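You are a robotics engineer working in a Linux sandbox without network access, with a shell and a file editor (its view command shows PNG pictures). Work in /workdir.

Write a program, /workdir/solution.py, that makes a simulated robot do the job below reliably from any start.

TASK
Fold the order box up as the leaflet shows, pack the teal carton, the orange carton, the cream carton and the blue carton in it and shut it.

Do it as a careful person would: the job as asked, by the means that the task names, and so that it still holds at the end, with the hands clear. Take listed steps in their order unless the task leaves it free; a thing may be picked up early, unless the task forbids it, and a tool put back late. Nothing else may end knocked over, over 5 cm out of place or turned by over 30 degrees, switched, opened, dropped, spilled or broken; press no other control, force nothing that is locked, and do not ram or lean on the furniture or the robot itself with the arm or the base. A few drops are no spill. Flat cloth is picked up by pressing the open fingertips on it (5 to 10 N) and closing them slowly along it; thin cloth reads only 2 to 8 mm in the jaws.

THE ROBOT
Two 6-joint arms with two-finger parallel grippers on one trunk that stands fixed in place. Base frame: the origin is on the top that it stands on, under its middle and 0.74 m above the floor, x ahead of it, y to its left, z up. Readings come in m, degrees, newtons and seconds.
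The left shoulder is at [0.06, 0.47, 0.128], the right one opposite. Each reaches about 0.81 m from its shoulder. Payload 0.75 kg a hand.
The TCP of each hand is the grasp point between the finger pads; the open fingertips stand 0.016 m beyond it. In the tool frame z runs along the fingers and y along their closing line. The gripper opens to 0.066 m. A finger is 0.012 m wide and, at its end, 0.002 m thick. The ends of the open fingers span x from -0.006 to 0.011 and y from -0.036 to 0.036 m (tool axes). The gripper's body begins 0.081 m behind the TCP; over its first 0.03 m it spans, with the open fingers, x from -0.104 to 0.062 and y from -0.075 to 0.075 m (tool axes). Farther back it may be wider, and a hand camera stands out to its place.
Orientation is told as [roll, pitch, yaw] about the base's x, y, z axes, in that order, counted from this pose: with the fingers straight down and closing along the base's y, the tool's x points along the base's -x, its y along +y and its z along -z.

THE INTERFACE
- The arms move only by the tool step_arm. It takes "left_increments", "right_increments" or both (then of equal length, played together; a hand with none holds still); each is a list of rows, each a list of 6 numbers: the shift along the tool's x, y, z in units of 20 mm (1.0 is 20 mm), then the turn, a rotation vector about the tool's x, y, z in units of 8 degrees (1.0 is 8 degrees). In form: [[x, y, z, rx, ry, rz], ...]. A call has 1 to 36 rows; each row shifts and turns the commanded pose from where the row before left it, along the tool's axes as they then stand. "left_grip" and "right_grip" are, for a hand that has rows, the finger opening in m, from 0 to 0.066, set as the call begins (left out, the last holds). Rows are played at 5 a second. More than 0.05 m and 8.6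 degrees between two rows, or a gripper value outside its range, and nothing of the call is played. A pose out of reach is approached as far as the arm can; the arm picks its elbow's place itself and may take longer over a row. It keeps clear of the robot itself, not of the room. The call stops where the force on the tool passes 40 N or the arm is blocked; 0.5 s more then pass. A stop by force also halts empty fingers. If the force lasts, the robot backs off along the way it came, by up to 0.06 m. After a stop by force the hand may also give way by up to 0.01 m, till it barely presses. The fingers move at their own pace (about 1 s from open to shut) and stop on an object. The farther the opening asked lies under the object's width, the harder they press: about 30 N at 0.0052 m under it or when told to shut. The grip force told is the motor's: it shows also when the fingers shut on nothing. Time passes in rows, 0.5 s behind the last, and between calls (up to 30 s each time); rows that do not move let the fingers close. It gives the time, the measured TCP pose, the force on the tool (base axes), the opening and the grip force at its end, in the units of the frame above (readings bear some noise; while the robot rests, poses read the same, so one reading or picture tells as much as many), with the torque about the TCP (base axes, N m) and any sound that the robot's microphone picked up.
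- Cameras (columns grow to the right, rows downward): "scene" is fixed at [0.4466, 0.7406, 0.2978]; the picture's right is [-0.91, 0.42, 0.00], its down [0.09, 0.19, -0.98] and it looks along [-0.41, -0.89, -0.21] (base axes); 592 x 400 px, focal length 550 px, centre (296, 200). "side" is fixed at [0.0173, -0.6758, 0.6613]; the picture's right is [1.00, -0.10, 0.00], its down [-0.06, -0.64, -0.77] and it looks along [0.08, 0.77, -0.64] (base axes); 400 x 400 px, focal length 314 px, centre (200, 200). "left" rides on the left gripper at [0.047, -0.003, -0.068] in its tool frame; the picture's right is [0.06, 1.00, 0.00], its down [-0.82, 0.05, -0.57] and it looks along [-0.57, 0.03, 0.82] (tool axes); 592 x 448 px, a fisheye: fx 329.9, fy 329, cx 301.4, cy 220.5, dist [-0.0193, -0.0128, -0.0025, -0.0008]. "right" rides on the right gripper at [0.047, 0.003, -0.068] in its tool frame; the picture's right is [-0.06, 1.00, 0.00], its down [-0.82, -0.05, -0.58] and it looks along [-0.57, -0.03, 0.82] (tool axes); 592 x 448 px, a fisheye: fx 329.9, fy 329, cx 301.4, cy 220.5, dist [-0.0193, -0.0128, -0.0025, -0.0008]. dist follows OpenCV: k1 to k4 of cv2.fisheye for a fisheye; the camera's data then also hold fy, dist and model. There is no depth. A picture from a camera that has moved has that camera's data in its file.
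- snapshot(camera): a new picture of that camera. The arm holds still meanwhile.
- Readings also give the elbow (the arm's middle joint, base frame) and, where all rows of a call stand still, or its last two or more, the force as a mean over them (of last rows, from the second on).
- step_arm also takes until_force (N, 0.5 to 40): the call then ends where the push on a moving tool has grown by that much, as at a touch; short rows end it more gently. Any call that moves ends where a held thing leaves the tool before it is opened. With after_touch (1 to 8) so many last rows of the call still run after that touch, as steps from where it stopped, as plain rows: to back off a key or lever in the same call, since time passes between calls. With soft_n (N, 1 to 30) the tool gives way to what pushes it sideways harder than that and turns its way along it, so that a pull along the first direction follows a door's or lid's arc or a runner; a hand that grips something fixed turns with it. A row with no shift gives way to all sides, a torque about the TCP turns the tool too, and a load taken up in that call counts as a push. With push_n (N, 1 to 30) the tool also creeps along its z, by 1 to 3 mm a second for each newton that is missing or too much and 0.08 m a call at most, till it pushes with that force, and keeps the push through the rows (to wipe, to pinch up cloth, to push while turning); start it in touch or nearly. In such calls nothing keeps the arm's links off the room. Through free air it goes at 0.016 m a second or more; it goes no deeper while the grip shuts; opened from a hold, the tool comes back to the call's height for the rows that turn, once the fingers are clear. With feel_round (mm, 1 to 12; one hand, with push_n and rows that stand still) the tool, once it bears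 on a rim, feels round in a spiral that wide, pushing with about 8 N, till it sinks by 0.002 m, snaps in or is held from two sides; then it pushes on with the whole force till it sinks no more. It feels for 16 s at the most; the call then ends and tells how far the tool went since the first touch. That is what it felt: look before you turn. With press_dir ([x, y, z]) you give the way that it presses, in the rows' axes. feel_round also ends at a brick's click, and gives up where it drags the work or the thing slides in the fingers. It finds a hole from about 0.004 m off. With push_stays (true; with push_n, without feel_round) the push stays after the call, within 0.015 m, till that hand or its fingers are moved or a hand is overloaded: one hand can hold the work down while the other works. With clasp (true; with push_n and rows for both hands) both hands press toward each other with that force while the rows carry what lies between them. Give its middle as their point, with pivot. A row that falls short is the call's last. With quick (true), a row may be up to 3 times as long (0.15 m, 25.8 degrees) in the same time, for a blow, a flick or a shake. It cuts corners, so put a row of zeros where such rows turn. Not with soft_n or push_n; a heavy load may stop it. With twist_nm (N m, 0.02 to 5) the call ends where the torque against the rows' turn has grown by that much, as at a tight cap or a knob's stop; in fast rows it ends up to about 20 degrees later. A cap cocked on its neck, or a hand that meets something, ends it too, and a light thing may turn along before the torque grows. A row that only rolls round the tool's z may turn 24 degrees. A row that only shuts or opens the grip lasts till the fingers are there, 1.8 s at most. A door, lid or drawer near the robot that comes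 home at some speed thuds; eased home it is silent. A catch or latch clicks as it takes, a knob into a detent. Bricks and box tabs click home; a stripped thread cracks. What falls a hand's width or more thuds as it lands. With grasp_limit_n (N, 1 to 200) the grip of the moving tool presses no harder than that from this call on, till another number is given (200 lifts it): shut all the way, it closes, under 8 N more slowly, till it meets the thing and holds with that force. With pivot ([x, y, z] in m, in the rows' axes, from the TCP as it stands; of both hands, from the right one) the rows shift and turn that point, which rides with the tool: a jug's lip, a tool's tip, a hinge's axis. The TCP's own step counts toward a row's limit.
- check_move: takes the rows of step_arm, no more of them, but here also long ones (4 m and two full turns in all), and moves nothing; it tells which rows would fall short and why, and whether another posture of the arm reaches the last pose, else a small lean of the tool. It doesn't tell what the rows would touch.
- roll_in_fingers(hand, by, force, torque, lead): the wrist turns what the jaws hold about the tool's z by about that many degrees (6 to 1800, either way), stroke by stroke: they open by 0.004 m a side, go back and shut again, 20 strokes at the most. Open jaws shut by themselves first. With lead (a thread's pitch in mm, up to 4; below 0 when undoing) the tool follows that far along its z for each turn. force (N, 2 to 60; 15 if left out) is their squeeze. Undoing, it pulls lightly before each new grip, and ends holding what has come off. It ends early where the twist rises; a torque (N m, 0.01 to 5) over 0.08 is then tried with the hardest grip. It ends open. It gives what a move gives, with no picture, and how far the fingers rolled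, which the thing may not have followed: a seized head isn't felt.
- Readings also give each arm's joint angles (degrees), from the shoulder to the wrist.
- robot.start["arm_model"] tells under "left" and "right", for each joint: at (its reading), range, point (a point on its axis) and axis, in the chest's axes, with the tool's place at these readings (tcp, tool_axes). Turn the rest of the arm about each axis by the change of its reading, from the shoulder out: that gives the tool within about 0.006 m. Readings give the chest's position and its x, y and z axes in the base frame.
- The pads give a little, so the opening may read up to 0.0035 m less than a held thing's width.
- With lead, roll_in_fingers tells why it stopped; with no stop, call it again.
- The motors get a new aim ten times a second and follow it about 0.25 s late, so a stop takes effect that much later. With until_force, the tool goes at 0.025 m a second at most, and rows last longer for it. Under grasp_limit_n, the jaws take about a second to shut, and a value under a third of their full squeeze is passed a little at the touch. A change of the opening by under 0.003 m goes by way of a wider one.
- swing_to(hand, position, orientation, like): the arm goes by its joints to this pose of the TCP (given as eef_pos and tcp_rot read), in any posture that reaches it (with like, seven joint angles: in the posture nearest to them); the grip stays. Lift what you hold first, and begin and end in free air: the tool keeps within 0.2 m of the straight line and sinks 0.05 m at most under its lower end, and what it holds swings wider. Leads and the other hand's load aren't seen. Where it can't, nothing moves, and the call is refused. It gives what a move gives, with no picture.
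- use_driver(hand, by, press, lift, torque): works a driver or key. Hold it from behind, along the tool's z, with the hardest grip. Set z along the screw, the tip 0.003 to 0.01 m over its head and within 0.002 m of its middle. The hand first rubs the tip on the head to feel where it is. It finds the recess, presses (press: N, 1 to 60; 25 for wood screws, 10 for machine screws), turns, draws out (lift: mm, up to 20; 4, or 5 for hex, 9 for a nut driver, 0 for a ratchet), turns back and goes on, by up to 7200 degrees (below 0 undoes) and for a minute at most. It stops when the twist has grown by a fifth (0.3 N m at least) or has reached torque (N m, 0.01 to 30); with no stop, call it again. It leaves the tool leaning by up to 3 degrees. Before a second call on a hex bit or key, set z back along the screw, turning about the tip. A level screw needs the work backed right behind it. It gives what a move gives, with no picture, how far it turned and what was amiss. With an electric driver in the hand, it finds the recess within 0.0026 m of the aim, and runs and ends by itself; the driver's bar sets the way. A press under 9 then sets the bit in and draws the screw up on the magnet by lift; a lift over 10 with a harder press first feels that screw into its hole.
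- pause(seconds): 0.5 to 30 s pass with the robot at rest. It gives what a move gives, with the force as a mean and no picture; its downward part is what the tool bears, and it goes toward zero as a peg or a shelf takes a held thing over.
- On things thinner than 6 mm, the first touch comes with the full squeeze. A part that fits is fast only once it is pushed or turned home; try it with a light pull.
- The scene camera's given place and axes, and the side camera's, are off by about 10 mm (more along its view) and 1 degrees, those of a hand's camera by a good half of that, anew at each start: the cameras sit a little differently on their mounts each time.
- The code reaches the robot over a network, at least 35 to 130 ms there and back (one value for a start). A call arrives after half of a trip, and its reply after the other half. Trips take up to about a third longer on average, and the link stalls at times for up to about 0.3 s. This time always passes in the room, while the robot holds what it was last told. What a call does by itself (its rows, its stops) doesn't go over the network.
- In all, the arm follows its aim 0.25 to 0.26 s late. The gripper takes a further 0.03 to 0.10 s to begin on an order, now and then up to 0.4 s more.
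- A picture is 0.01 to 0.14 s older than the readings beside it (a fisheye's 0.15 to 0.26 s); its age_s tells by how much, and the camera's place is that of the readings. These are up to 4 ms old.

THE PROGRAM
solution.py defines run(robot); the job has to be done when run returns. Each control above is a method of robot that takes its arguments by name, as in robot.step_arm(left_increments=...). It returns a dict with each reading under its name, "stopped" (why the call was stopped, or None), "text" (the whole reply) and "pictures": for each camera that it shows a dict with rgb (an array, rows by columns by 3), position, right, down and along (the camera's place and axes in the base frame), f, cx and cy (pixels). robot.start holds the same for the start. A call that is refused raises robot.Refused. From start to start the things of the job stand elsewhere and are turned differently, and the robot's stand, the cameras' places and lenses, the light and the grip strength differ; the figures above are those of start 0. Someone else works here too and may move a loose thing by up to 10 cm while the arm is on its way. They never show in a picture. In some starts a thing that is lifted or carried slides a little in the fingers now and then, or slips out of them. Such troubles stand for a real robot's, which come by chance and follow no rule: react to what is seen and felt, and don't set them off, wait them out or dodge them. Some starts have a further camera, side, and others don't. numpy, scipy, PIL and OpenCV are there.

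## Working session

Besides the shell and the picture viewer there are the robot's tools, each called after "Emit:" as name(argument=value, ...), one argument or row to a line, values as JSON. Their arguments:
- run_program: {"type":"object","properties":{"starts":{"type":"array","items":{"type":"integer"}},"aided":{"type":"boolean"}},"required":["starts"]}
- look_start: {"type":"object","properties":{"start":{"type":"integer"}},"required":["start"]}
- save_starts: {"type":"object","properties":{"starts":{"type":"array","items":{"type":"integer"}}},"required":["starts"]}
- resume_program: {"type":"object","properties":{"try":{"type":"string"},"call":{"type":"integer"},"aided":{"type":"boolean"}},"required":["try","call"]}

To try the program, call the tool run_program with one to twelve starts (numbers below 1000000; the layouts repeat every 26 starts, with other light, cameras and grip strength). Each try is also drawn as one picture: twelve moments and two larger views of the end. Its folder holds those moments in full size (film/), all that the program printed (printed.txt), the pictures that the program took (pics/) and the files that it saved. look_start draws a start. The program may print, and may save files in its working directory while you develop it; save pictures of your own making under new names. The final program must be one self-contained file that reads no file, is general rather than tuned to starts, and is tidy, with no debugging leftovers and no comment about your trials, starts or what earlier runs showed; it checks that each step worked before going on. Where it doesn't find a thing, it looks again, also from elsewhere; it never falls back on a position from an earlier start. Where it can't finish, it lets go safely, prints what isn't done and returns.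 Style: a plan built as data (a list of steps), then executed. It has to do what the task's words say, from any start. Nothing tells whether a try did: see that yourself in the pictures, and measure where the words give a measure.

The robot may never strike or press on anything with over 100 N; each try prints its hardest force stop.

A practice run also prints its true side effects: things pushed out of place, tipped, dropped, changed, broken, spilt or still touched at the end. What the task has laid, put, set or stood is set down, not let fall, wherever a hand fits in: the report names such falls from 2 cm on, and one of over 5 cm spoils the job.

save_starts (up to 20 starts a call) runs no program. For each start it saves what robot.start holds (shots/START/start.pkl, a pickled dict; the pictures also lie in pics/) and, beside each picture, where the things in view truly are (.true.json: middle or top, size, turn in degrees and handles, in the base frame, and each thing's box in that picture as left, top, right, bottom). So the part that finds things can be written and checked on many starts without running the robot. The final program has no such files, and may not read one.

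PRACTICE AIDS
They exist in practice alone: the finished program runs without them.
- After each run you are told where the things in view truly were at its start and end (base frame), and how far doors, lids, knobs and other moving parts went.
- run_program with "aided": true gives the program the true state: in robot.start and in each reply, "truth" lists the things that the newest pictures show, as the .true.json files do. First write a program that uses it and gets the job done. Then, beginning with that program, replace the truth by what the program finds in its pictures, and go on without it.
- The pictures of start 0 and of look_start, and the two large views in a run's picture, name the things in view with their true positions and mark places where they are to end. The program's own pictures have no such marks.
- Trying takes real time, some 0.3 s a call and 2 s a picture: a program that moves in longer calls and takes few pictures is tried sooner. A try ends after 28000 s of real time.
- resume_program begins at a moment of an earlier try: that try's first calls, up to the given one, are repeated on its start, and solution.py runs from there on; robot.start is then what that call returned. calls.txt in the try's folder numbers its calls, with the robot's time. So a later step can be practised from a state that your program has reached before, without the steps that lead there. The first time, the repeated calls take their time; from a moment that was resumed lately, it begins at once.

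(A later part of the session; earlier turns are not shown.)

Emit:
run_program(
  starts=[100,101,102,103],
)

```text
start 100: the program ran to its end; ended at 943 s after 543 calls; force stops 0; side effects: none; picture: runs/063_start100/film.png
truly, at the start (base frame, m): order box middle [0.185, 0.025, 0.002], turned -119.0 degrees; teal carton middle [0.068, -0.209, 0.014], turned -83.0 degrees; order box inside top [0.187, 0.024, 0.003], turned -119.0 degrees; orange carton middle [0.074, -0.289, 0.013], turned -89.0 degrees; cream carton middle [0.161, -0.202, 0.013], turned -89.0 degrees; blue carton middle [0.167, -0.282, 0.014], turned -83.0 degrees; picking tray middle [0.119, -0.245, 0.006], turned -86.0 degrees; order box right lid wing middle [0.297, -0.163, 0.002], turned to 0.0 degrees (shut 90.0, open 0.0); order box right back ear middle [0.21, -0.127, 0.002], turned to 0.0 degrees (shut 90.0, open 0.0); order box leaflet middle [0.564, 0.126, 0.133], turned -77.0 degrees; order box lid flap middle [0.423, -0.107, 0.002], turned to 0.0 degrees (shut 90.0, open 0.0); order box left side middle [0.244, 0.13, 0.002], turned to 0.0 degrees (shut 90.0, open 0.0); order box left front ear middle [0.159, 0.177, 0.002], turned to -0.0 degrees (shut 90.0, open 0.0); order box lid middle [0.348, -0.066, 0.002], turned to 0.0 degrees (shut 90.0, open 0.0)
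truly, at the end (base frame, m): order box middle [0.337, -0.082, 0.002], turned 59.0 degrees; teal carton middle [0.34, -0.126, 0.013], turned -31.0 degrees; order box inside top [0.336, -0.081, 0.003], turned 59.0 degrees; orange carton middle [0.377, -0.061, 0.012], turned -31.0 degrees; cream carton middle [0.322, -0.029, 0.012], turned -31.0 degrees; blue carton middle [0.286, -0.095, 0.013], turned -30.0 degrees; order box left side middle [0.287, -0.165, 0.026], turned to 89.3 degrees (shut 90.0, open 0.0); picking tray middle [0.119, -0.245, 0.006], turned -86.0 degrees; order box left lid wing middle [0.287, -0.157, 0.031], turned to 95.9 degrees (shut 90.0, open 0.0); order box left front ear middle [0.361, -0.175, 0.026], turned to 89.6 degrees (shut 90.0, open 0.0); order box wall top middle [0.396, -0.117, 0.05], turned to 86.6 degrees (shut 90.0, open 0.0); order box left back ear middle [0.243, -0.107, 0.026], turned to 89.5 degrees (shut 90.0, open 0.0); order box lid flap middle [0.389, -0.113, 0.029], turned to 86.7 degrees (shut 90.0, open 0.0); order box front wall middle [0.399, -0.119, 0.026], turned to 89.4 degrees (shut 90.0, open 0.0); order box inner wall middle [0.393, -0.116, 0.026], turned to 92.5 degrees (shut 90.0, open 0.0); order box lid middle [0.331, -0.078, 0.049], turned to 93.0 degrees (shut 90.0, open 0.0)
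truly, parts that move: order box right lid wing turns from 90 (shut) to 0 (open) degrees: 0 at the start, 0 to 154.3 on the way, 90.7 at the end; order box right back ear turns from 90 (shut) to 0 (open) degrees: 0 at the start, -64.6 to 155.9 on the way, 89.4 at the end; order box lid flap turns from 90 (shut) to 0 (open) degrees: 0 at the start, 0 to 111.1 on the way, 86.7 at the end; order box left side turns from 90 (shut) to 0 (open) degrees: 0 at the start, 0 to 156.8 on the way, 89.3 at the end; order box left front ear turns from 90 (shut) to 0 (open) degrees: -0 at the start, -65.7 to 157.5 on the way, 89.6 at the end; order box lid turns from 90 (shut) to 0 (open) degrees: 0 at the start, -0.7 to 93 on the way, 93 at the end; order box right side turns from 90 (shut) to 0 (open) degrees: 0 at the start, 0 to 156.4 on the way, 89.1 at the end; order box front wall turns from 90 (shut) to 0 (open) degrees: -0 at the start, -0.2 to 90.6 on the way, 89.4 at the end

start 101: the program ran to its end; ended at 978 s after 575 calls; force stops 0; side effects: none; picture: runs/063_start101/film.png
truly, at the start (base frame, m): order box middle [0.147, -0.063, 0.002], turned 94.0 degrees; teal carton middle [0.179, 0.157, 0.014], turned 94.0 degrees; order box inside top [0.145, -0.063, 0.003], turned 94.0 degrees; orange carton middle [0.178, 0.237, 0.013], turned 88.0 degrees; cream carton middle [0.086, 0.156, 0.013], turned 88.0 degrees; blue carton middle [0.085, 0.236, 0.014], turned 94.0 degrees; order box left front ear middle [0.252, -0.177, 0.002], turned to -0.0 degrees (shut 90.0, open 0.0); order box left side middle [0.155, -0.183, 0.002], turned to 0.0 degrees (shut 90.0, open 0.0)
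truly, at the end (base frame, m): order box middle [0.22, -0.04, 0.002], turned -150.0 degrees; teal carton middle [0.243, 0.001, 0.013], turned 120.0 degrees; order box inside top [0.221, -0.041, 0.003], turned -150.0 degrees; orange carton middle [0.177, -0.038, 0.012], turned -61.0 degrees; cream carton middle [0.207, -0.093, 0.012], turned 120.0 degrees; blue carton middle [0.272, -0.053, 0.013], turned 120.0 degrees; picking tray middle [0.131, 0.197, 0.006], turned 91.0 degrees; order box right back ear middle [0.194, -0.134, 0.026], turned to 89.4 degrees (shut 90.0, open 0.0); order box back wall middle [0.256, -0.103, 0.026], turned to 87.5 degrees (shut 90.0, open 0.0); order box right lid wing middle [0.143, -0.089, 0.029], turned to 92.1 degrees (shut 90.0, open 0.0); order box left back ear middle [0.314, -0.065, 0.025], turned to 89.5 degrees (shut 90.0, open 0.0); order box right side middle [0.136, -0.087, 0.026], turned to 89.6 degrees (shut 90.0, open 0.0); order box lid middle [0.224, -0.046, 0.047], turned to 94.8 degrees (shut 90.0, open 0.0); order box left front ear middle [0.245, 0.053, 0.025], turned to 89.6 degrees (shut 90.0, open 0.0); order box wall top middle [0.186, 0.02, 0.05], turned to 87.2 degrees (shut 90.0, open 0.0); order box front wall middle [0.185, 0.023, 0.026], turned to 89.4 degrees (shut 90.0, open 0.0)
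truly, parts that move: order box left front ear turns from 90 (shut) to 0 (open) degrees: -0 at the start, -61.5 to 153.7 on the way, 89.6 at the end; order box left side turns from 90 (shut) to 0 (open) degrees: 0 at the start, 0 to 155.5 on the way, 90.7 at the end; order box left back ear turns from 90 (shut) to 0 (open) degrees: 0 at the start, -61.5 to 153.6 on the way, 89.5 at the end; order box right front ear turns from 90 (shut) to 0 (open) degrees: -0 at the start, -61.5 to 152.9 on the way, 89.6 at the end; order box front wall turns from 90 (shut) to 0 (open) degrees: -0 at the start, -0.1 to 90.6 on the way, 89.4 at the end; order box right side turns from 90 (shut) to 0 (open) degrees: 0 at the start, 0 to 155.5 on the way, 89.6 at the end; order box wall top turns from 90 (shut) to 0 (open) degrees: -0 at the start, -0 to 89.1 on the way, 87.2 at the end; order box inner wall turns from 90 (shut) to 0 (open) degrees: -0 at the start, -0 to 135.7 on the way, 92 at the end

start 102: the program ran to its end; ended at 883 s after 534 calls; force stops 1, the hardest at 40 N; side effects: none; picture: runs/063_start102/film.png
truly, at the start (base frame, m): order box middle [0.165, 0.116, 0.002], turned -100.0 degrees; teal carton middle [0.073, -0.147, 0.014], turned -93.0 degrees; order box inside top [0.166, 0.116, 0.003], turned -100.0 degrees; orange carton middle [0.064, -0.226, 0.013], turned -99.0 degrees; cream carton middle [0.165, -0.157, 0.013], turned -99.0 degrees; blue carton middle [0.156, -0.237, 0.014], turned -93.0 degrees; picking tray middle [0.116, -0.192, 0.006], turned -96.0 degrees; order box left back ear middle [0.279, 0.218, 0.002], turned to 0.0 degrees (shut 90.0, open 0.0); order box left lid wing middle [0.37, 0.192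, 0.002], turned to 0.0 degrees (shut 90.0, open 0.0); order box left side middle [0.186, 0.235, 0.002], turned to 0.0 degrees (shut 90.0, open 0.0); order box left front ear middle [0.09, 0.252, 0.002], turned to -0.0 degrees (shut 90.0, open 0.0); order box right lid wing middle [0.332, -0.025, 0.002], turned to 0.0 degrees (shut 90.0, open 0.0); order box right back ear middle [0.238, -0.019, 0.002], turned to 0.0 degrees (shut 90.0, open 0.0); order box lid middle [0.348, 0.084, 0.002], turned to 0.0 degrees (shut 90.0, open 0.0)
truly, at the end (base frame, m): order box middle [0.347, -0.043, 0.002], turned 20.0 degrees; teal carton middle [0.322, -0.08, 0.013], turned -70.0 degrees; order box inside top [0.347, -0.041, 0.003], turned 20.0 degrees; orange carton middle [0.388, -0.049, 0.012], turned 110.0 degrees; cream carton middle [0.369, 0.008, 0.012], turned 110.0 degrees; blue carton middle [0.3, -0.019, 0.013], turned 110.0 degrees; order box left front ear middle [0.307, -0.13, 0.026], turned to 89.6 degrees (shut 90.0, open 0.0); picking tray middle [0.116, -0.192, 0.006], turned -96.0 degrees; order box wall top middle [0.371, -0.107, 0.05], turned to 87.8 degrees (shut 90.0, open 0.0); order box front wall middle [0.372, -0.11, 0.026], turned to 89.4 degrees (shut 90.0, open 0.0); order box inner wall middle [0.369, -0.104, 0.026], turned to 91.4 degrees (shut 90.0, open 0.0); order box lid flap middle [0.368, -0.099, 0.029], turned to 86.5 degrees (shut 90.0, open 0.0); order box left side middle [0.256, -0.076, 0.026], turned to 89.5 degrees (shut 90.0, open 0.0); order box left lid wing middle [0.259, -0.07, 0.031], turned to 87.8 degrees (shut 90.0, open 0.0); order box right front ear middle [0.434, -0.084, 0.026], turned to 89.6 degrees (shut 90.0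, open 0.0); order box lid middle [0.345, -0.036, 0.049], turned to 93.1 degrees (shut 90.0, open 0.0)
truly, parts that move: order box left back ear turns from 90 (shut) to 0 (open) degrees: 0 at the start, -49.6 to 154.9 on the way, 89.4 at the end; order box left lid wing turns from 90 (shut) to 0 (open) degrees: 0 at the start, 0 to 145.9 on the way, 87.8 at the end; order box left side turns from 90 (shut) to 0 (open) degrees: 0 at the start, 0 to 152 on the way, 89.5 at the end; order box left front ear turns from 90 (shut) to 0 (open) degrees: -0 at the start, -49.7 to 160.4 on the way, 89.6 at the end; order box right lid wing turns from 90 (shut) to 0 (open) degrees: 0 at the start, 0 to 150.3 on the way, 88 at the end; order box right back ear turns from 90 (shut) to 0 (open) degrees: 0 at the start, -28.7 to 159.2 on the way, 89.4 at the end; order box lid turns from 90 (shut) to 0 (open) degrees: 0 at the start, -0.9 to 93.1 on the way, 93.1 at the end; order box back wall turns from 90 (shut) to 0 (open) degrees: -0 at the start, -2.7 to 90.5 on the way, 87.3 at the end
fold the left side up: a move was cut short: stopped in row 1 (right hand): the force on the tool passed its limit at 40 N (the readings are from after the stop); the commanded pose is now the measured one

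start 103: the program ran to its end; ended at 1052 s after 629 calls; force stops 0; side effects: none; picture: runs/063_start103/film.png
truly, at the start (base frame, m): order box middle [0.182, -0.095, 0.002], turned 103.0 degrees; teal carton middle [0.178, 0.147, 0.014], turned 84.0 degrees; order box inside top [0.181, -0.095, 0.003], turned 103.0 degrees; orange carton middle [0.19, 0.226, 0.013], turned 78.0 degrees; cream carton middle [0.086, 0.161, 0.013], turned 78.0 degrees; blue carton middle [0.098, 0.24, 0.014], turned 84.0 degrees; order box left front ear middle [0.304, -0.19, 0.002], turned to -0.0 degrees (shut 90.0, open 0.0); picking tray middle [0.137, 0.194, 0.006], turned 81.0 degrees; order box left side middle [0.21, -0.212, 0.002], turned to 0.0 degrees (shut 90.0, open 0.0); order box left back ear middle [0.117, -0.234, 0.002], turned to 0.0 degrees (shut 90.0, open 0.0); order box right front ear middle [0.25, 0.045, 0.002], turned to -0.0 degrees (shut 90.0, open 0.0)
truly, at the end (base frame, m): order box middle [0.207, -0.043, 0.002], turned -160.0 degrees; teal carton middle [0.233, -0.007, 0.013], turned 111.0 degrees; order box inside top [0.208, -0.044, 0.003], turned -160.0 degrees; orange carton middle [0.166, -0.033, 0.012], turned -70.0 degrees; cream carton middle [0.187, -0.094, 0.012], turned 110.0 degrees; blue carton middle [0.256, -0.066, 0.013], turned 110.0 degrees; picking tray middle [0.137, 0.194, 0.006], turned 81.0 degrees; order box right back ear middle [0.165, -0.131, 0.026], turned to 89.5 degrees (shut 90.0, open 0.0); order box back wall middle [0.232, -0.111, 0.026], turned to 87.5 degrees (shut 90.0, open 0.0); order box left back ear middle [0.296, -0.083, 0.026], turned to 89.5 degrees (shut 90.0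, open 0.0); order box lid middle [0.21, -0.049, 0.048], turned to 93.5 degrees (shut 90.0, open 0.0); order box right lid wing middle [0.124, -0.078, 0.03], turned to 95.8 degrees (shut 90.0, open 0.0); order box left front ear middle [0.247, 0.045, 0.026], turned to 89.6 degrees (shut 90.0, open 0.0); order box right side middle [0.116, -0.076, 0.026], turned to 89.4 degrees (shut 90.0, open 0.0); order box wall top middle [0.183, 0.022, 0.05], turned to 87.0 degrees (shut 90.0, open 0.0); order box left lid wing middle [0.294, -0.015, 0.03], turned to 94.1 degrees (shut 90.0, open 0.0)
truly, parts that move: order box left front ear turns from 90 (shut) to 0 (open) degrees: -0 at the start, -46.6 to 155.1 on the way, 89.6 at the end; order box left side turns from 90 (shut) to 0 (open) degrees: 0 at the start, 0 to 151.2 on the way, 89.4 at the end; order box left back ear turns from 90 (shut) to 0 (open) degrees: 0 at the start, -46.6 to 156.6 on the way, 89.5 at the end; order box right front ear turns from 90 (shut) to 0 (open) degrees: -0 at the start, -63.2 to 153.3 on the way, 89.6 at the end; order box back wall turns from 90 (shut) to 0 (open) degrees: -0 at the start, -1.2 to 90.5 on the way, 87.5 at the end; order box left lid wing turns from 90 (shut) to 0 (open) degrees: 0 at the start, 0 to 160.3 on the way, 94.1 at the end; order box front wall turns from 90 (shut) to 0 (open) degrees: -0 at the start, -0.1 to 90.7 on the way, 89.4 at the end; order box wall top turns from 90 (shut) to 0 (open) degrees: -0 at the start, -0 to 89 on the way, 87 at the end
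turn the right back ear in: the left arm finds no free way
turn the right back ear in: the left arm finds no free way
turn the right back ear in: the right arm finds no free way
```

View /workdir/runs/063_start101/film.png

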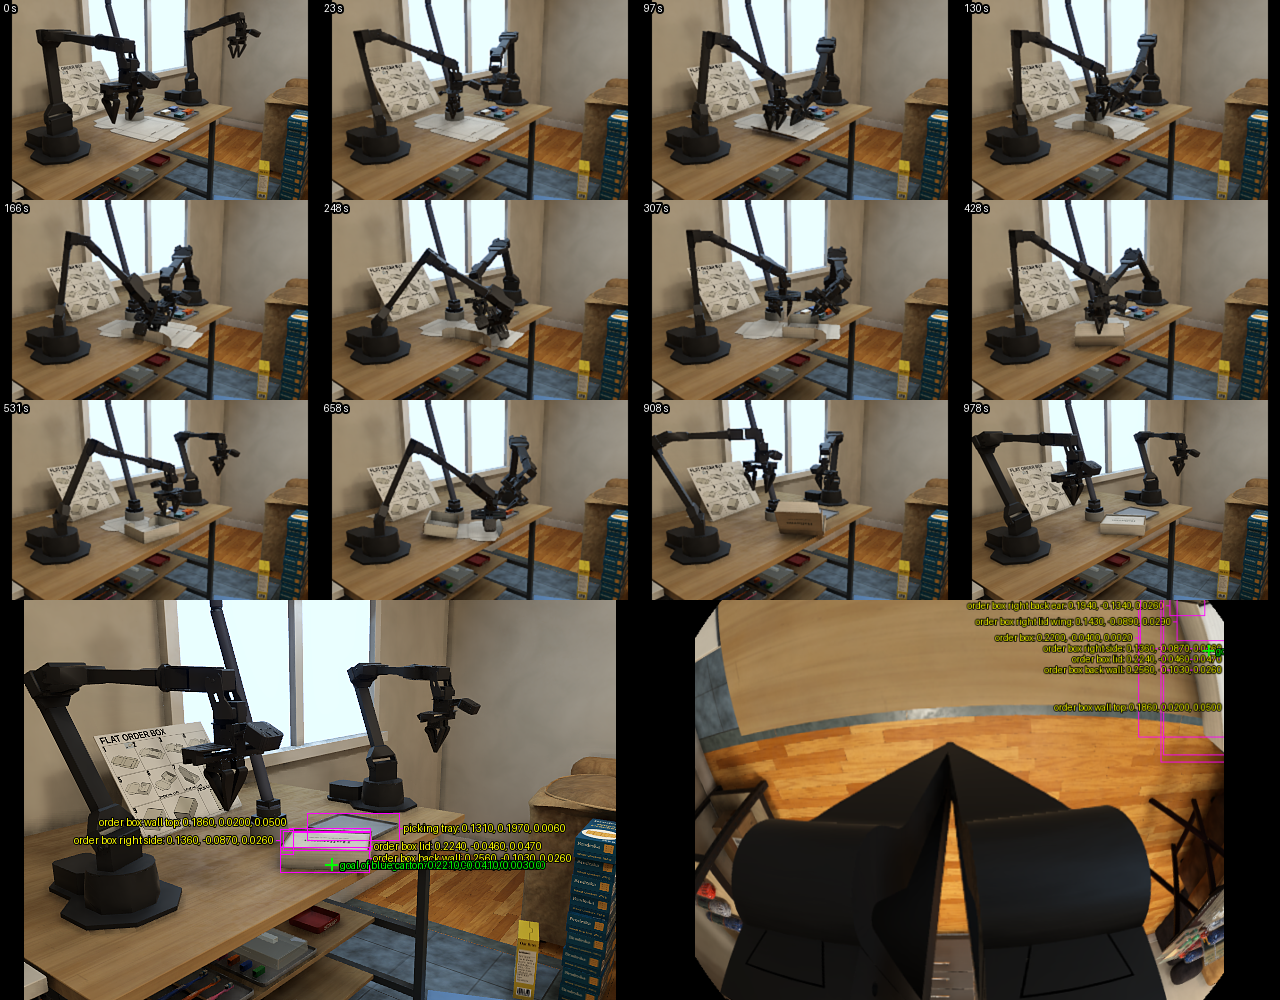

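```bash
cd /workdir; cp final.py dev/fallback_063.py; ls runs/063_start101 runs/063_start101/film
```

```text
runs/063_start101:
calls.txt
film
film.png
pics
printed.txt
solution.py

runs/063_start101/film:
00_0s.png
01_23s.png
02_97s.png
03_130s.png
04_166s.png
05_248s.png
06_307s.png
07_428s.png
08_531s.png
09_658s.png
10_908s.png
11_978s.png
```

```bash
cd /workdir; grep -n "no free way\|out of reach" runs/05[5-9]*/printed.txt runs/06*/printed.txt | cut -c1-260; cat dev/p5_room.py
```

```text
runs/056_start0/printed.txt:280:shut the lid: the right arm finds no free way
runs/056_start0/printed.txt:284:shut the lid: the right arm finds no free way
runs/056_start18/printed.txt:25:  !! 91 ["right hand out of reach, approached as far as the arm can: row 3 (row 3: the arm would meet the robot's body; short by 0.004 m and 0.0 degrees)"]
runs/056_start18/printed.txt:26:fold the left side up: a move was cut short: out of reach
runs/056_start18/printed.txt:27:  !! 94 ["right hand out of reach, approached as far as the arm can: row 1 (row 1: the arm would meet the robot's body; short by 0.015 m and 1.0 degrees)"]
runs/056_start2/printed.txt:263:  !! 600 ["right hand out of reach, approached as far as the arm can: row 1 (row 1: the arm can't take that pose from this posture; short by 0.0 m and 6.0 degrees)"]
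runs/056_start2/printed.txt:264:shut the lid: a move was cut short: out of reach
runs/056_start2/printed.txt:283:shut the lid: the right arm finds no free way
runs/056_start6/printed.txt:245:shut the lid: the right arm finds no free way
runs/057_start7/printed.txt:77:  !! 231 ['left hand out of reach, approached as far as the arm can: row 8 (row 8: the arm would meet the other arm; short by 0.019 m and 0.0 degrees)']
runs/057_start7/printed.txt:78:roll the inner wall into its slots: a move was cut short: out of reach
runs/057_start7/printed.txt:79:  !! 232 ['left hand out of reach, approached as far as the arm can: row 1 (row 1: the arm would meet the other arm; short by 0.022 m and 3.0 degrees)']
runs/057_start7/printed.txt:80:  !! 233 ['left hand out of reach, approached as far as the arm can: row 1 (row 1: the arm would meet the other arm; short by 0.017 m and 2.0 degrees)']
runs/057_start7/printed.txt:81:  !! 234 ['left hand out of reach, approached as far as the arm can: row 1 (row 1: the arm would meet the other arm; short by 0.023 m and 3.0 degrees)']
runs/057_start7/printed.txt:83:  !! 235 ['left hand out of reach, approached as far as the arm can: row 1 (row 1: the arm would meet the other arm; short by 0.015 m and 2.0 degrees)']
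runs/057_start7/printed.txt:87:crease the back wall: the right arm finds no free way
runs/059_start34/printed.txt:56:  !! 138 ["left hand out of reach, approached as far as the arm can: row 1 (row 1: the arm would meet the robot's body; short by 0.011 m and 1.0 degrees)"]
runs/059_start34/printed.txt:57:turn the right front ear in: a move was cut short: out of reach
runs/059_start34/printed.txt:58:  !! 139 ["left hand out of reach, approached as far as the arm can: row 2 (row 2: the arm would meet the robot's body; short by 0.006 m and 0.0 degrees)"]
runs/059_start34/printed.txt:65:  !! 159 ["left hand out of reach, approached as far as the arm can: row 1 (row 1: the arm would meet the robot's body; short by 0.008 m and 1.0 degrees)"]
runs/059_start34/printed.txt:66:turn the right front ear in: a move was cut short: out of reach
runs/059_start34/printed.txt:67:  !! 160 ["left hand out of reach, approached as far as the arm can: row 2 (row 2: the arm would meet the robot's body; short by 0.01 m and 0.0 degrees)"]
runs/060_start19/printed.txt:186:fold the left wing up: the right arm finds no free way
runs/060_start19/printed.txt:194:fold the left wing up: the right arm finds no free way
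runs/060_start22/printed.txt:67:  !! 154 ["right hand out of reach, approached as far as the arm can: row 2 (row 2: the arm would meet the robot's body; short by 0.004 m and 1.0 degrees)"]
runs/060_start22/printed.txt:68:turn the right back ear in: a move was cut short: out of reach
runs/060_start22/printed.txt:75:  !! 173 ["right hand out of reach, approached as far as the arm can: row 2 (row 2: the arm would meet the robot's body; short by 0.009 m and 1.0 degrees)"]
runs/060_start22/printed.txt:76:turn the right back ear in: a move was cut short: out of reach
runs/063_start103/printed.txt:1:turn the right back ear in: the left arm finds no free way
runs/063_start103/printed.txt:2:turn the right back ear in: the left arm finds no free way
runs/063_start103/printed.txt:3:turn the right back ear in: the right arm finds no free way


# ---------------------------------------------------------------- room to move

def shell(low, high, heights, top_low=None, top_high=None):
    """Points on a tapered block of the hand; mm, across the fingertip frame and up from the fingertips."""
    sizes = np.r_[np.subtract(high, low), heights[1] - heights[0]]
    parts = np.stack(np.meshgrid(*(np.linspace(0, 1, int(size / 19) + 2) for size in sizes)), axis=-1).reshape(-1, 3)
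    parts = parts[(parts % 1 == 0).any(axis=1)]
    a, b = (foot + np.subtract(top or foot, foot) * parts[:, 2:] for foot, top in ((low, top_low), (high, top_high)))
    return np.c_[a + (b - a) * parts[:, :2], -heights[0] - sizes[2] * parts[:, 2]] / 1000


FINGER = np.vstack([shell((-8, 0.5), (7, 4.5), (7, 65), (-32, 6), (23, 27)), shell((-32, 6), (23, 27), (77, 90), (-22, 8), (15, 27))])
BODY = np.vstack([shell((-30, -75), (16, 75), (90, 117)), shell((-45, -16), (28, 16), (132, 150)),
                  shell((-127, -27), (-45, 27), (110, 157)), shell((15, -11), (60, 11), (80, 110)),
                  [(0.04 * np.cos(a), 0.04 * np.sin(a), -h) for a in np.arange(0, 6.2, 0.63) for h in np.arange(0.165, 0.25, 0.02)]])
FINGERS = 2 * len(FINGER)
MAST = [((0, 0, 0), (0, 0, 0.08), 0.046), ((0, 0, 0.09), (-0.2, 0, 0.59), 0.022)]
FEET = [(Pose([0.06, 0.4425 * side, 0]), np.array([-0.117, -0.101, -1]), np.array([0.117, 0.101, 0.1])) for side in (1, -1)]
ROOMY, TIGHT = 0.02, 0.004
GUARD = 0.057  # radius round a forearm that the robot keeps the other arm out of


def hand_points(width):
    """Points on the fingers, then on the hand's body, in the fingertip frame."""
    finger = FINGER + [0, width / 2, 0]
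    return np.vstack([finger, finger * [1, -1, 1], BODY])


def arm_points(arm, q, tip, width, girth=0.046):
    _, axes, joints = arm.chain(q)
    ring = girth * np.array([turn(axes[3], angle) @ axes[2] for angle in np.arange(0, 6, 0.45)])
    forearm = joints[2] + np.arange(0, 1.1, 0.06)[:, None, None] * (joints[4] - joints[2]) + ring
    return np.vstack([tip @ hand_points(width), tip @ arm.load, forearm.reshape(-1, 3)])


def gaps_to_rod(points, a, b, radius):
    along, off = np.subtract(b, a), points - a
    return np.linalg.norm(off - np.clip(off @ along / (along @ along), 0, 1)[..., None] * along, axis=-1) - radius


def gaps_to_block(points, pose, low, high):
    inside = (points - pose.p) @ pose.R
    off = np.maximum(np.maximum(low - inside, inside - high), 0)
    return np.sqrt(np.einsum("...i,...i", off, off))


def gap_between(points, others):
    return min(cKDTree(others).query(points, distance_upper_bound=2 * ROOMY)[0].min(), 2 * ROOMY)


def panel_blocks(box, angles):
    return dict(zip(PANELS, BOX.blocks(BOX.poses(box_state(box, angles)))))


def box_points(angles):
    """Points round all panels, in the box frame."""
    return np.vstack([pose @ np.linspace([*a, CARD / 2], [*b, CARD / 2], int(np.linalg.norm(b - a) / 0.025) + 1, endpoint=False)
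                      for name, pose in panel_poses(angles).items() for a, b in zip(PANELS[name][3], np.roll(PANELS[name][3], -1, 0))])


class Room:
    """The distance from any place to what stands round the box, and the stretch of x in which the table is."""
    CELL, LOW, HIGH = 0.004, np.array([-0.34, -0.62, 0.0]), np.array([0.7, 0.62, 0.32])

    def __init__(self, blocks, table):
        self.blocks, self.tray, self.table = blocks, blocks[0][0], table
        xs, ys, zs = (np.arange(a, b, self.CELL) for a, b in zip(self.LOW, self.HIGH))
        self.field = np.empty((len(xs), len(ys), len(zs)), np.float32)
        for field, x in zip(self.field, xs):
            points = np.stack(np.broadcast_arrays(x, ys[:, None], zs), axis=-1)
            mast = [np.where(points[..., 2] > 0.014, gaps_to_rod(points, *rod), 1) for rod in MAST]  # flat card slides under it
            field[:] = np.min(mast + [gaps_to_block(points, *foot) for foot in FEET]
                              + [2 * gaps_to_block(points, *block) for block in blocks], axis=0)

    def gaps(self, points, frame=Pose([0, 0, 0])):
        """Distances at points that are given in a frame."""
        cells = points.reshape(-1, 3) @ np.float32(frame.R.T / self.CELL) + np.float32((frame.p - self.LOW) / self.CELL + 0.5)
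        return self.field.take(np.ravel_multi_index(cells.astype(int).T, self.field.shape, mode="clip")).reshape(points.shape[:-1])

    def for_box(self, box, points, borne):
        """Room round the box's points; 0 unless the table bears certain others."""
        x = (box @ borne)[:, 0]
        return self.gaps(points, box).min() if self.table[0] < x.min() and x.max() < self.table[1] else 0.0


class Reach:
    """One way for a hand to do a job: the fingertip poses that mark it (box frame), the opening and a style."""

    def __init__(self, poses, width, cost=0.0, **style):
        self.poses, self.width, self.cost = poses, width, cost
        self.__dict__.update(style)


class Ways:
    """The reaches that keep clear of the box, which passes through states meanwhile. The fingers may touch some panels.

    A help is given since a certain pose of the working hand. Both hands may have to bear a push in some direction."""

    def __init__(self, angles, push, reaches, states, touched, since=0):
        self.push, self.since = push, since
        P, R = (np.array([[getattr(pose, part) for pose in reach.poses] for reach in reaches]) for part in "pR")
        points = np.array([hand_points(reach.width) for reach in reaches])[:, None] @ R.swapaxes(2, 3) + P[:, :, None]
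        room = np.minimum(ROOMY, points[:, :, FINGERS:, 2].min(axis=(1, 2)))
        for i, state in enumerate(states):
            for name, block in panel_blocks(Pose([0, 0, 0]), {**angles, **state}).items():
                gaps = gaps_to_block(points[:, min(i, P.shape[1] - 1)], *block)
                room = np.minimum(room, 2 * gaps[:, FINGERS:].min(axis=1))
                if name not in touched:
                    room = np.minimum(room, (1.2 if "side" in name else 4) * gaps[:, :FINGERS].min(axis=1))
        keep = room > TIGHT
        self.reaches, self.room, self.P, self.R = [r for r, k in zip(reaches, keep) if k], room[keep], P[keep], R[keep]
        self.points, self.cost = points[keep].astype(np.float32), np.array([reach.cost for reach in self.reaches])

    def rate(self, arm, box, room, wanted=True):
        """The least room of each reach, in m; a degree to a joint's limit counts as a millimetre."""
        lever = np.abs((box @ self.P[:, 1] - arm.shoulder) @ np.cross(UP, box.R @ self.push))  # the first joint is the softest
        least = np.where(wanted, np.minimum(self.room, (0.47 - lever) / 7), 0)
        use = least > TIGHT
        least[use] = np.minimum(least[use], arm.postures(box @ self.P[use], box.R @ self.R[use])[1] / 1000)
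        use = least > TIGHT
        least[use] = np.minimum(least[use], room.gaps(self.points[use], box).min(axis=(1, 2), initial=1))
        return least

    def take(self, number, arm, box):
        """A reach as an arm would do it; None if the robot's own guard round its feet would stop it."""
        reach = copy.copy(self.reaches[number])
        reach.arm, tips = arm, [box @ pose for pose in reach.poses]
        reach.q = arm.joints_along(*tips)
        reach.points = [arm_points(arm, q, tip, reach.width, GUARD) for q, tip in zip(reach.q, tips)]
        as_read = np.vstack([arm.chain(q - arm.errors[:6])[0] @ (TIP + hand_points(reach.width)) for q in reach.q])
        return reach if min(gaps_to_block(as_read, *foot).min() for foot in FEET) > 0.002 else None


class Task:
    """The ways of a working hand, and those of the other hand for each help that it gives, for the box with certain angles."""

    def __init__(self, angles, work, *helps, borne=(), hands=HANDS, push=(0, 0, 0), fetching=False):
        self.work, *self.helps = (Ways(angles, push, *ways) for ways in (work, *helps))
        self.hands, self.fetching, self.apart = hands, fetching, {}
        self.swept = np.unique(np.vstack([box_points({**angles, **state}) for state in work[1]]).round(4), axis=0).astype(np.float32)
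        self.borne = np.array([(u, v, 0) for u, v in [*borne, *itertools.product((-0.08, 0.08), (-0.055, 0.055))]])

    def room_between(self, number, ways):
        """Room between one working reach and each helping one."""
        if (number, ways) not in self.apart:
            tree = cKDTree(self.work.points[number, ways.since:].reshape(-1, 3))
            self.apart[number, ways] = 1.5 * (tree.query(ways.points[:, :3], distance_upper_bound=0.022)[0].min(axis=(1, 2)) - 0.008)
        return self.apart[number, ways]

    def options(self, arms, box, room, fussy, count):
        """Some of the best choices: (merit, room, working arm, its reach's number, other arm, its best numbers for each help)."""
        found = []
        for arm, other in (arms, arms[::-1]):
            works = self.work.rate(arm, box, room, arm.name in self.hands)
            numbers = [i for i in np.argsort(fussy * self.work.cost - works) if works[i] > TIGHT][:count]
            rates = [ways.rate(other, box, room, np.any([self.room_between(i, ways) > TIGHT for i in numbers], axis=0))
                     for ways in self.helps if numbers]
            for i in numbers:
                least, cost, ranks = works[i], self.work.cost[i], []
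                for ways, rate in zip(self.helps, rates):
                    rooms = np.minimum(np.minimum(rate, self.room_between(i, ways)), works[i])
                    order = np.argsort(np.where(rooms > TIGHT, fussy * ways.cost - rooms, 1))[:count]
                    least, cost = min(least, rooms[order[0]]), cost + ways.cost[order[0]]
                    ranks.append(order[rooms[order] > TIGHT])
                if least > TIGHT:
                    found.append((least - fussy * cost, least, arm, i, other, ranks))
        return sorted(found, key=lambda choice: -choice[0])

    def room_at(self, arms, box, room):
        """How much room the task has with the box at a place."""
        round_box = room.for_box(box, self.swept, self.borne)
        if self.fetching:  # the hand has to get at the tray, and from there to the box without climbing over the lid
            high, extent = box @ self.swept[self.swept[:, 2] > 0.06], np.array([0.105, 0.125, 1])
            round_box = min(round_box, gaps_to_block(high, room.tray, -extent, extent).min(),
                            0.01 + gaps_to_rod(high * [1, 1, 0], box.p, room.tray.p, 0).min() / 5)
        found = round_box > TIGHT and self.options(arms, box, room, 0.25, 4)
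        return min(found[0][1], round_box) if found else 0.0

    def choose(self, arms, box, room):
        """The working reach and the helping ones."""
        for _, least, arm, i, other, ranks in self.options(arms, box, room, 1.0, 12):
            chosen = [self.work.take(i, arm, box)]
            for ways, numbers in zip(self.helps, ranks):
                helps = (ways.take(j, other, box) for j in numbers if chosen[0])
                chosen.append(next((reach for reach in helps if reach and
                                    gap_between(np.vstack(chosen[0].points[ways.since:]), np.vstack(reach.points)) > 0.01), None))
            if all(chosen):
                chosen[0].room = least
                return chosen
        raise Trouble("there is no room for the hands")


# The box has to be moved about for the hands to get at it. Its stations lie on a grid of x, y and yaw; costs are in seconds.
STATIONS = np.arange(-0.06, 0.39, 0.02), np.arange(-0.28, 0.29, 0.02), np.arange(-180.0, 180, 10)
NEIGHBOURS = [(step, 0.5 * np.linalg.norm(step)) for step in itertools.product((-1, 0, 1), repeat=3) if any(step)]
MOVE_COST = 14.0


def station(cell):
    return on_table(*(axis[i] for axis, i in zip(STATIONS, cell)))


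def cell_of(box):
    (xs, ys, yaws), (x, y, _) = STATIONS, box.p
    return np.abs(xs[1:-1] - x).argmin() + 1, np.abs(ys[1:-1] - y).argmin() + 1, np.abs(wrap(yaws - box.yaw)).argmin()


def over_stations(measure):
    shape = [len(axis) for axis in STATIONS]
    values = np.zeros(shape)
    values[1:-1, 1:-1] = np.reshape([measure(station((i + 1, j + 1, k))) for i, j, k in np.ndindex(*np.add(shape, [-2, -2, 0]))],
                                    np.add(shape, [-2, -2, 0]))
    return values


def cramp_cost(room):
    return np.where(room > TIGHT, 70 * (1 - np.minimum(room / ROOMY, 1)) ** 2, np.inf)


class Chart:
    """Where to have the box for a task, so that it and all later ones cost the least."""

    def __init__(self, task, angles, arms, room, later):
        self.task, self.later = task, later.copy()
        self.points, self.borne = box_points(angles).astype(np.float32), task.borne[-4:]
        self.there = cramp_cost(over_stations(lambda box: task.room_at(arms, box, room))) + later
        self.toll = np.interp(over_stations(lambda box: room.for_box(box, self.points, self.borne)), [0, 0.005, 0.012, 0.024, 0.044], [400, 30, 4, 1.5, 0])
        self.toll[[0, -1]] = self.toll[:, [0, -1]] = np.inf
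        self.effort = 1 if angles["left side"] > 50 else 3  # the flat blank is harder to move
        self.spread()

    def spread(self):
        """Works out the cost from each station on, with and without moving the box first."""
        self.moving, before = self.there, None
        while not np.array_equal(self.moving, before):
            before = self.moving
            via = np.min([np.roll(before, step, (0, 1, 2)) + self.effort * price for step, price in NEIGHBOURS], axis=0)
            self.moving = np.minimum(self.there, via + self.toll)
        self.total = np.minimum(self.there, self.moving + self.effort * MOVE_COST)

    def avoid(self, box, around):
        """Makes a place at which the task has failed dear, and so many stations around it."""
        cells = np.ix_(*(np.arange(i - around, i + around + 1) % size for i, size in zip(cell_of(box), self.there.shape)))
        self.there[cells] += 300
        self.later[cells] += 300
        self.spread()

    def route(self, box):
        """The stations that lead from the box's place to the best one."""
        cells = [cell_of(box)]
        while self.moving[cells[-1]] < self.there[cells[-1]]:
            options = [(tuple(np.add(cells[-1], step) % self.there.shape), price) for step, price in NEIGHBOURS]
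            cells.append(min(options, key=lambda option: self.moving[option[0]] + self.effort * option[1])[0])
        return [station(cell) for cell in cells[1:] or cells]
```

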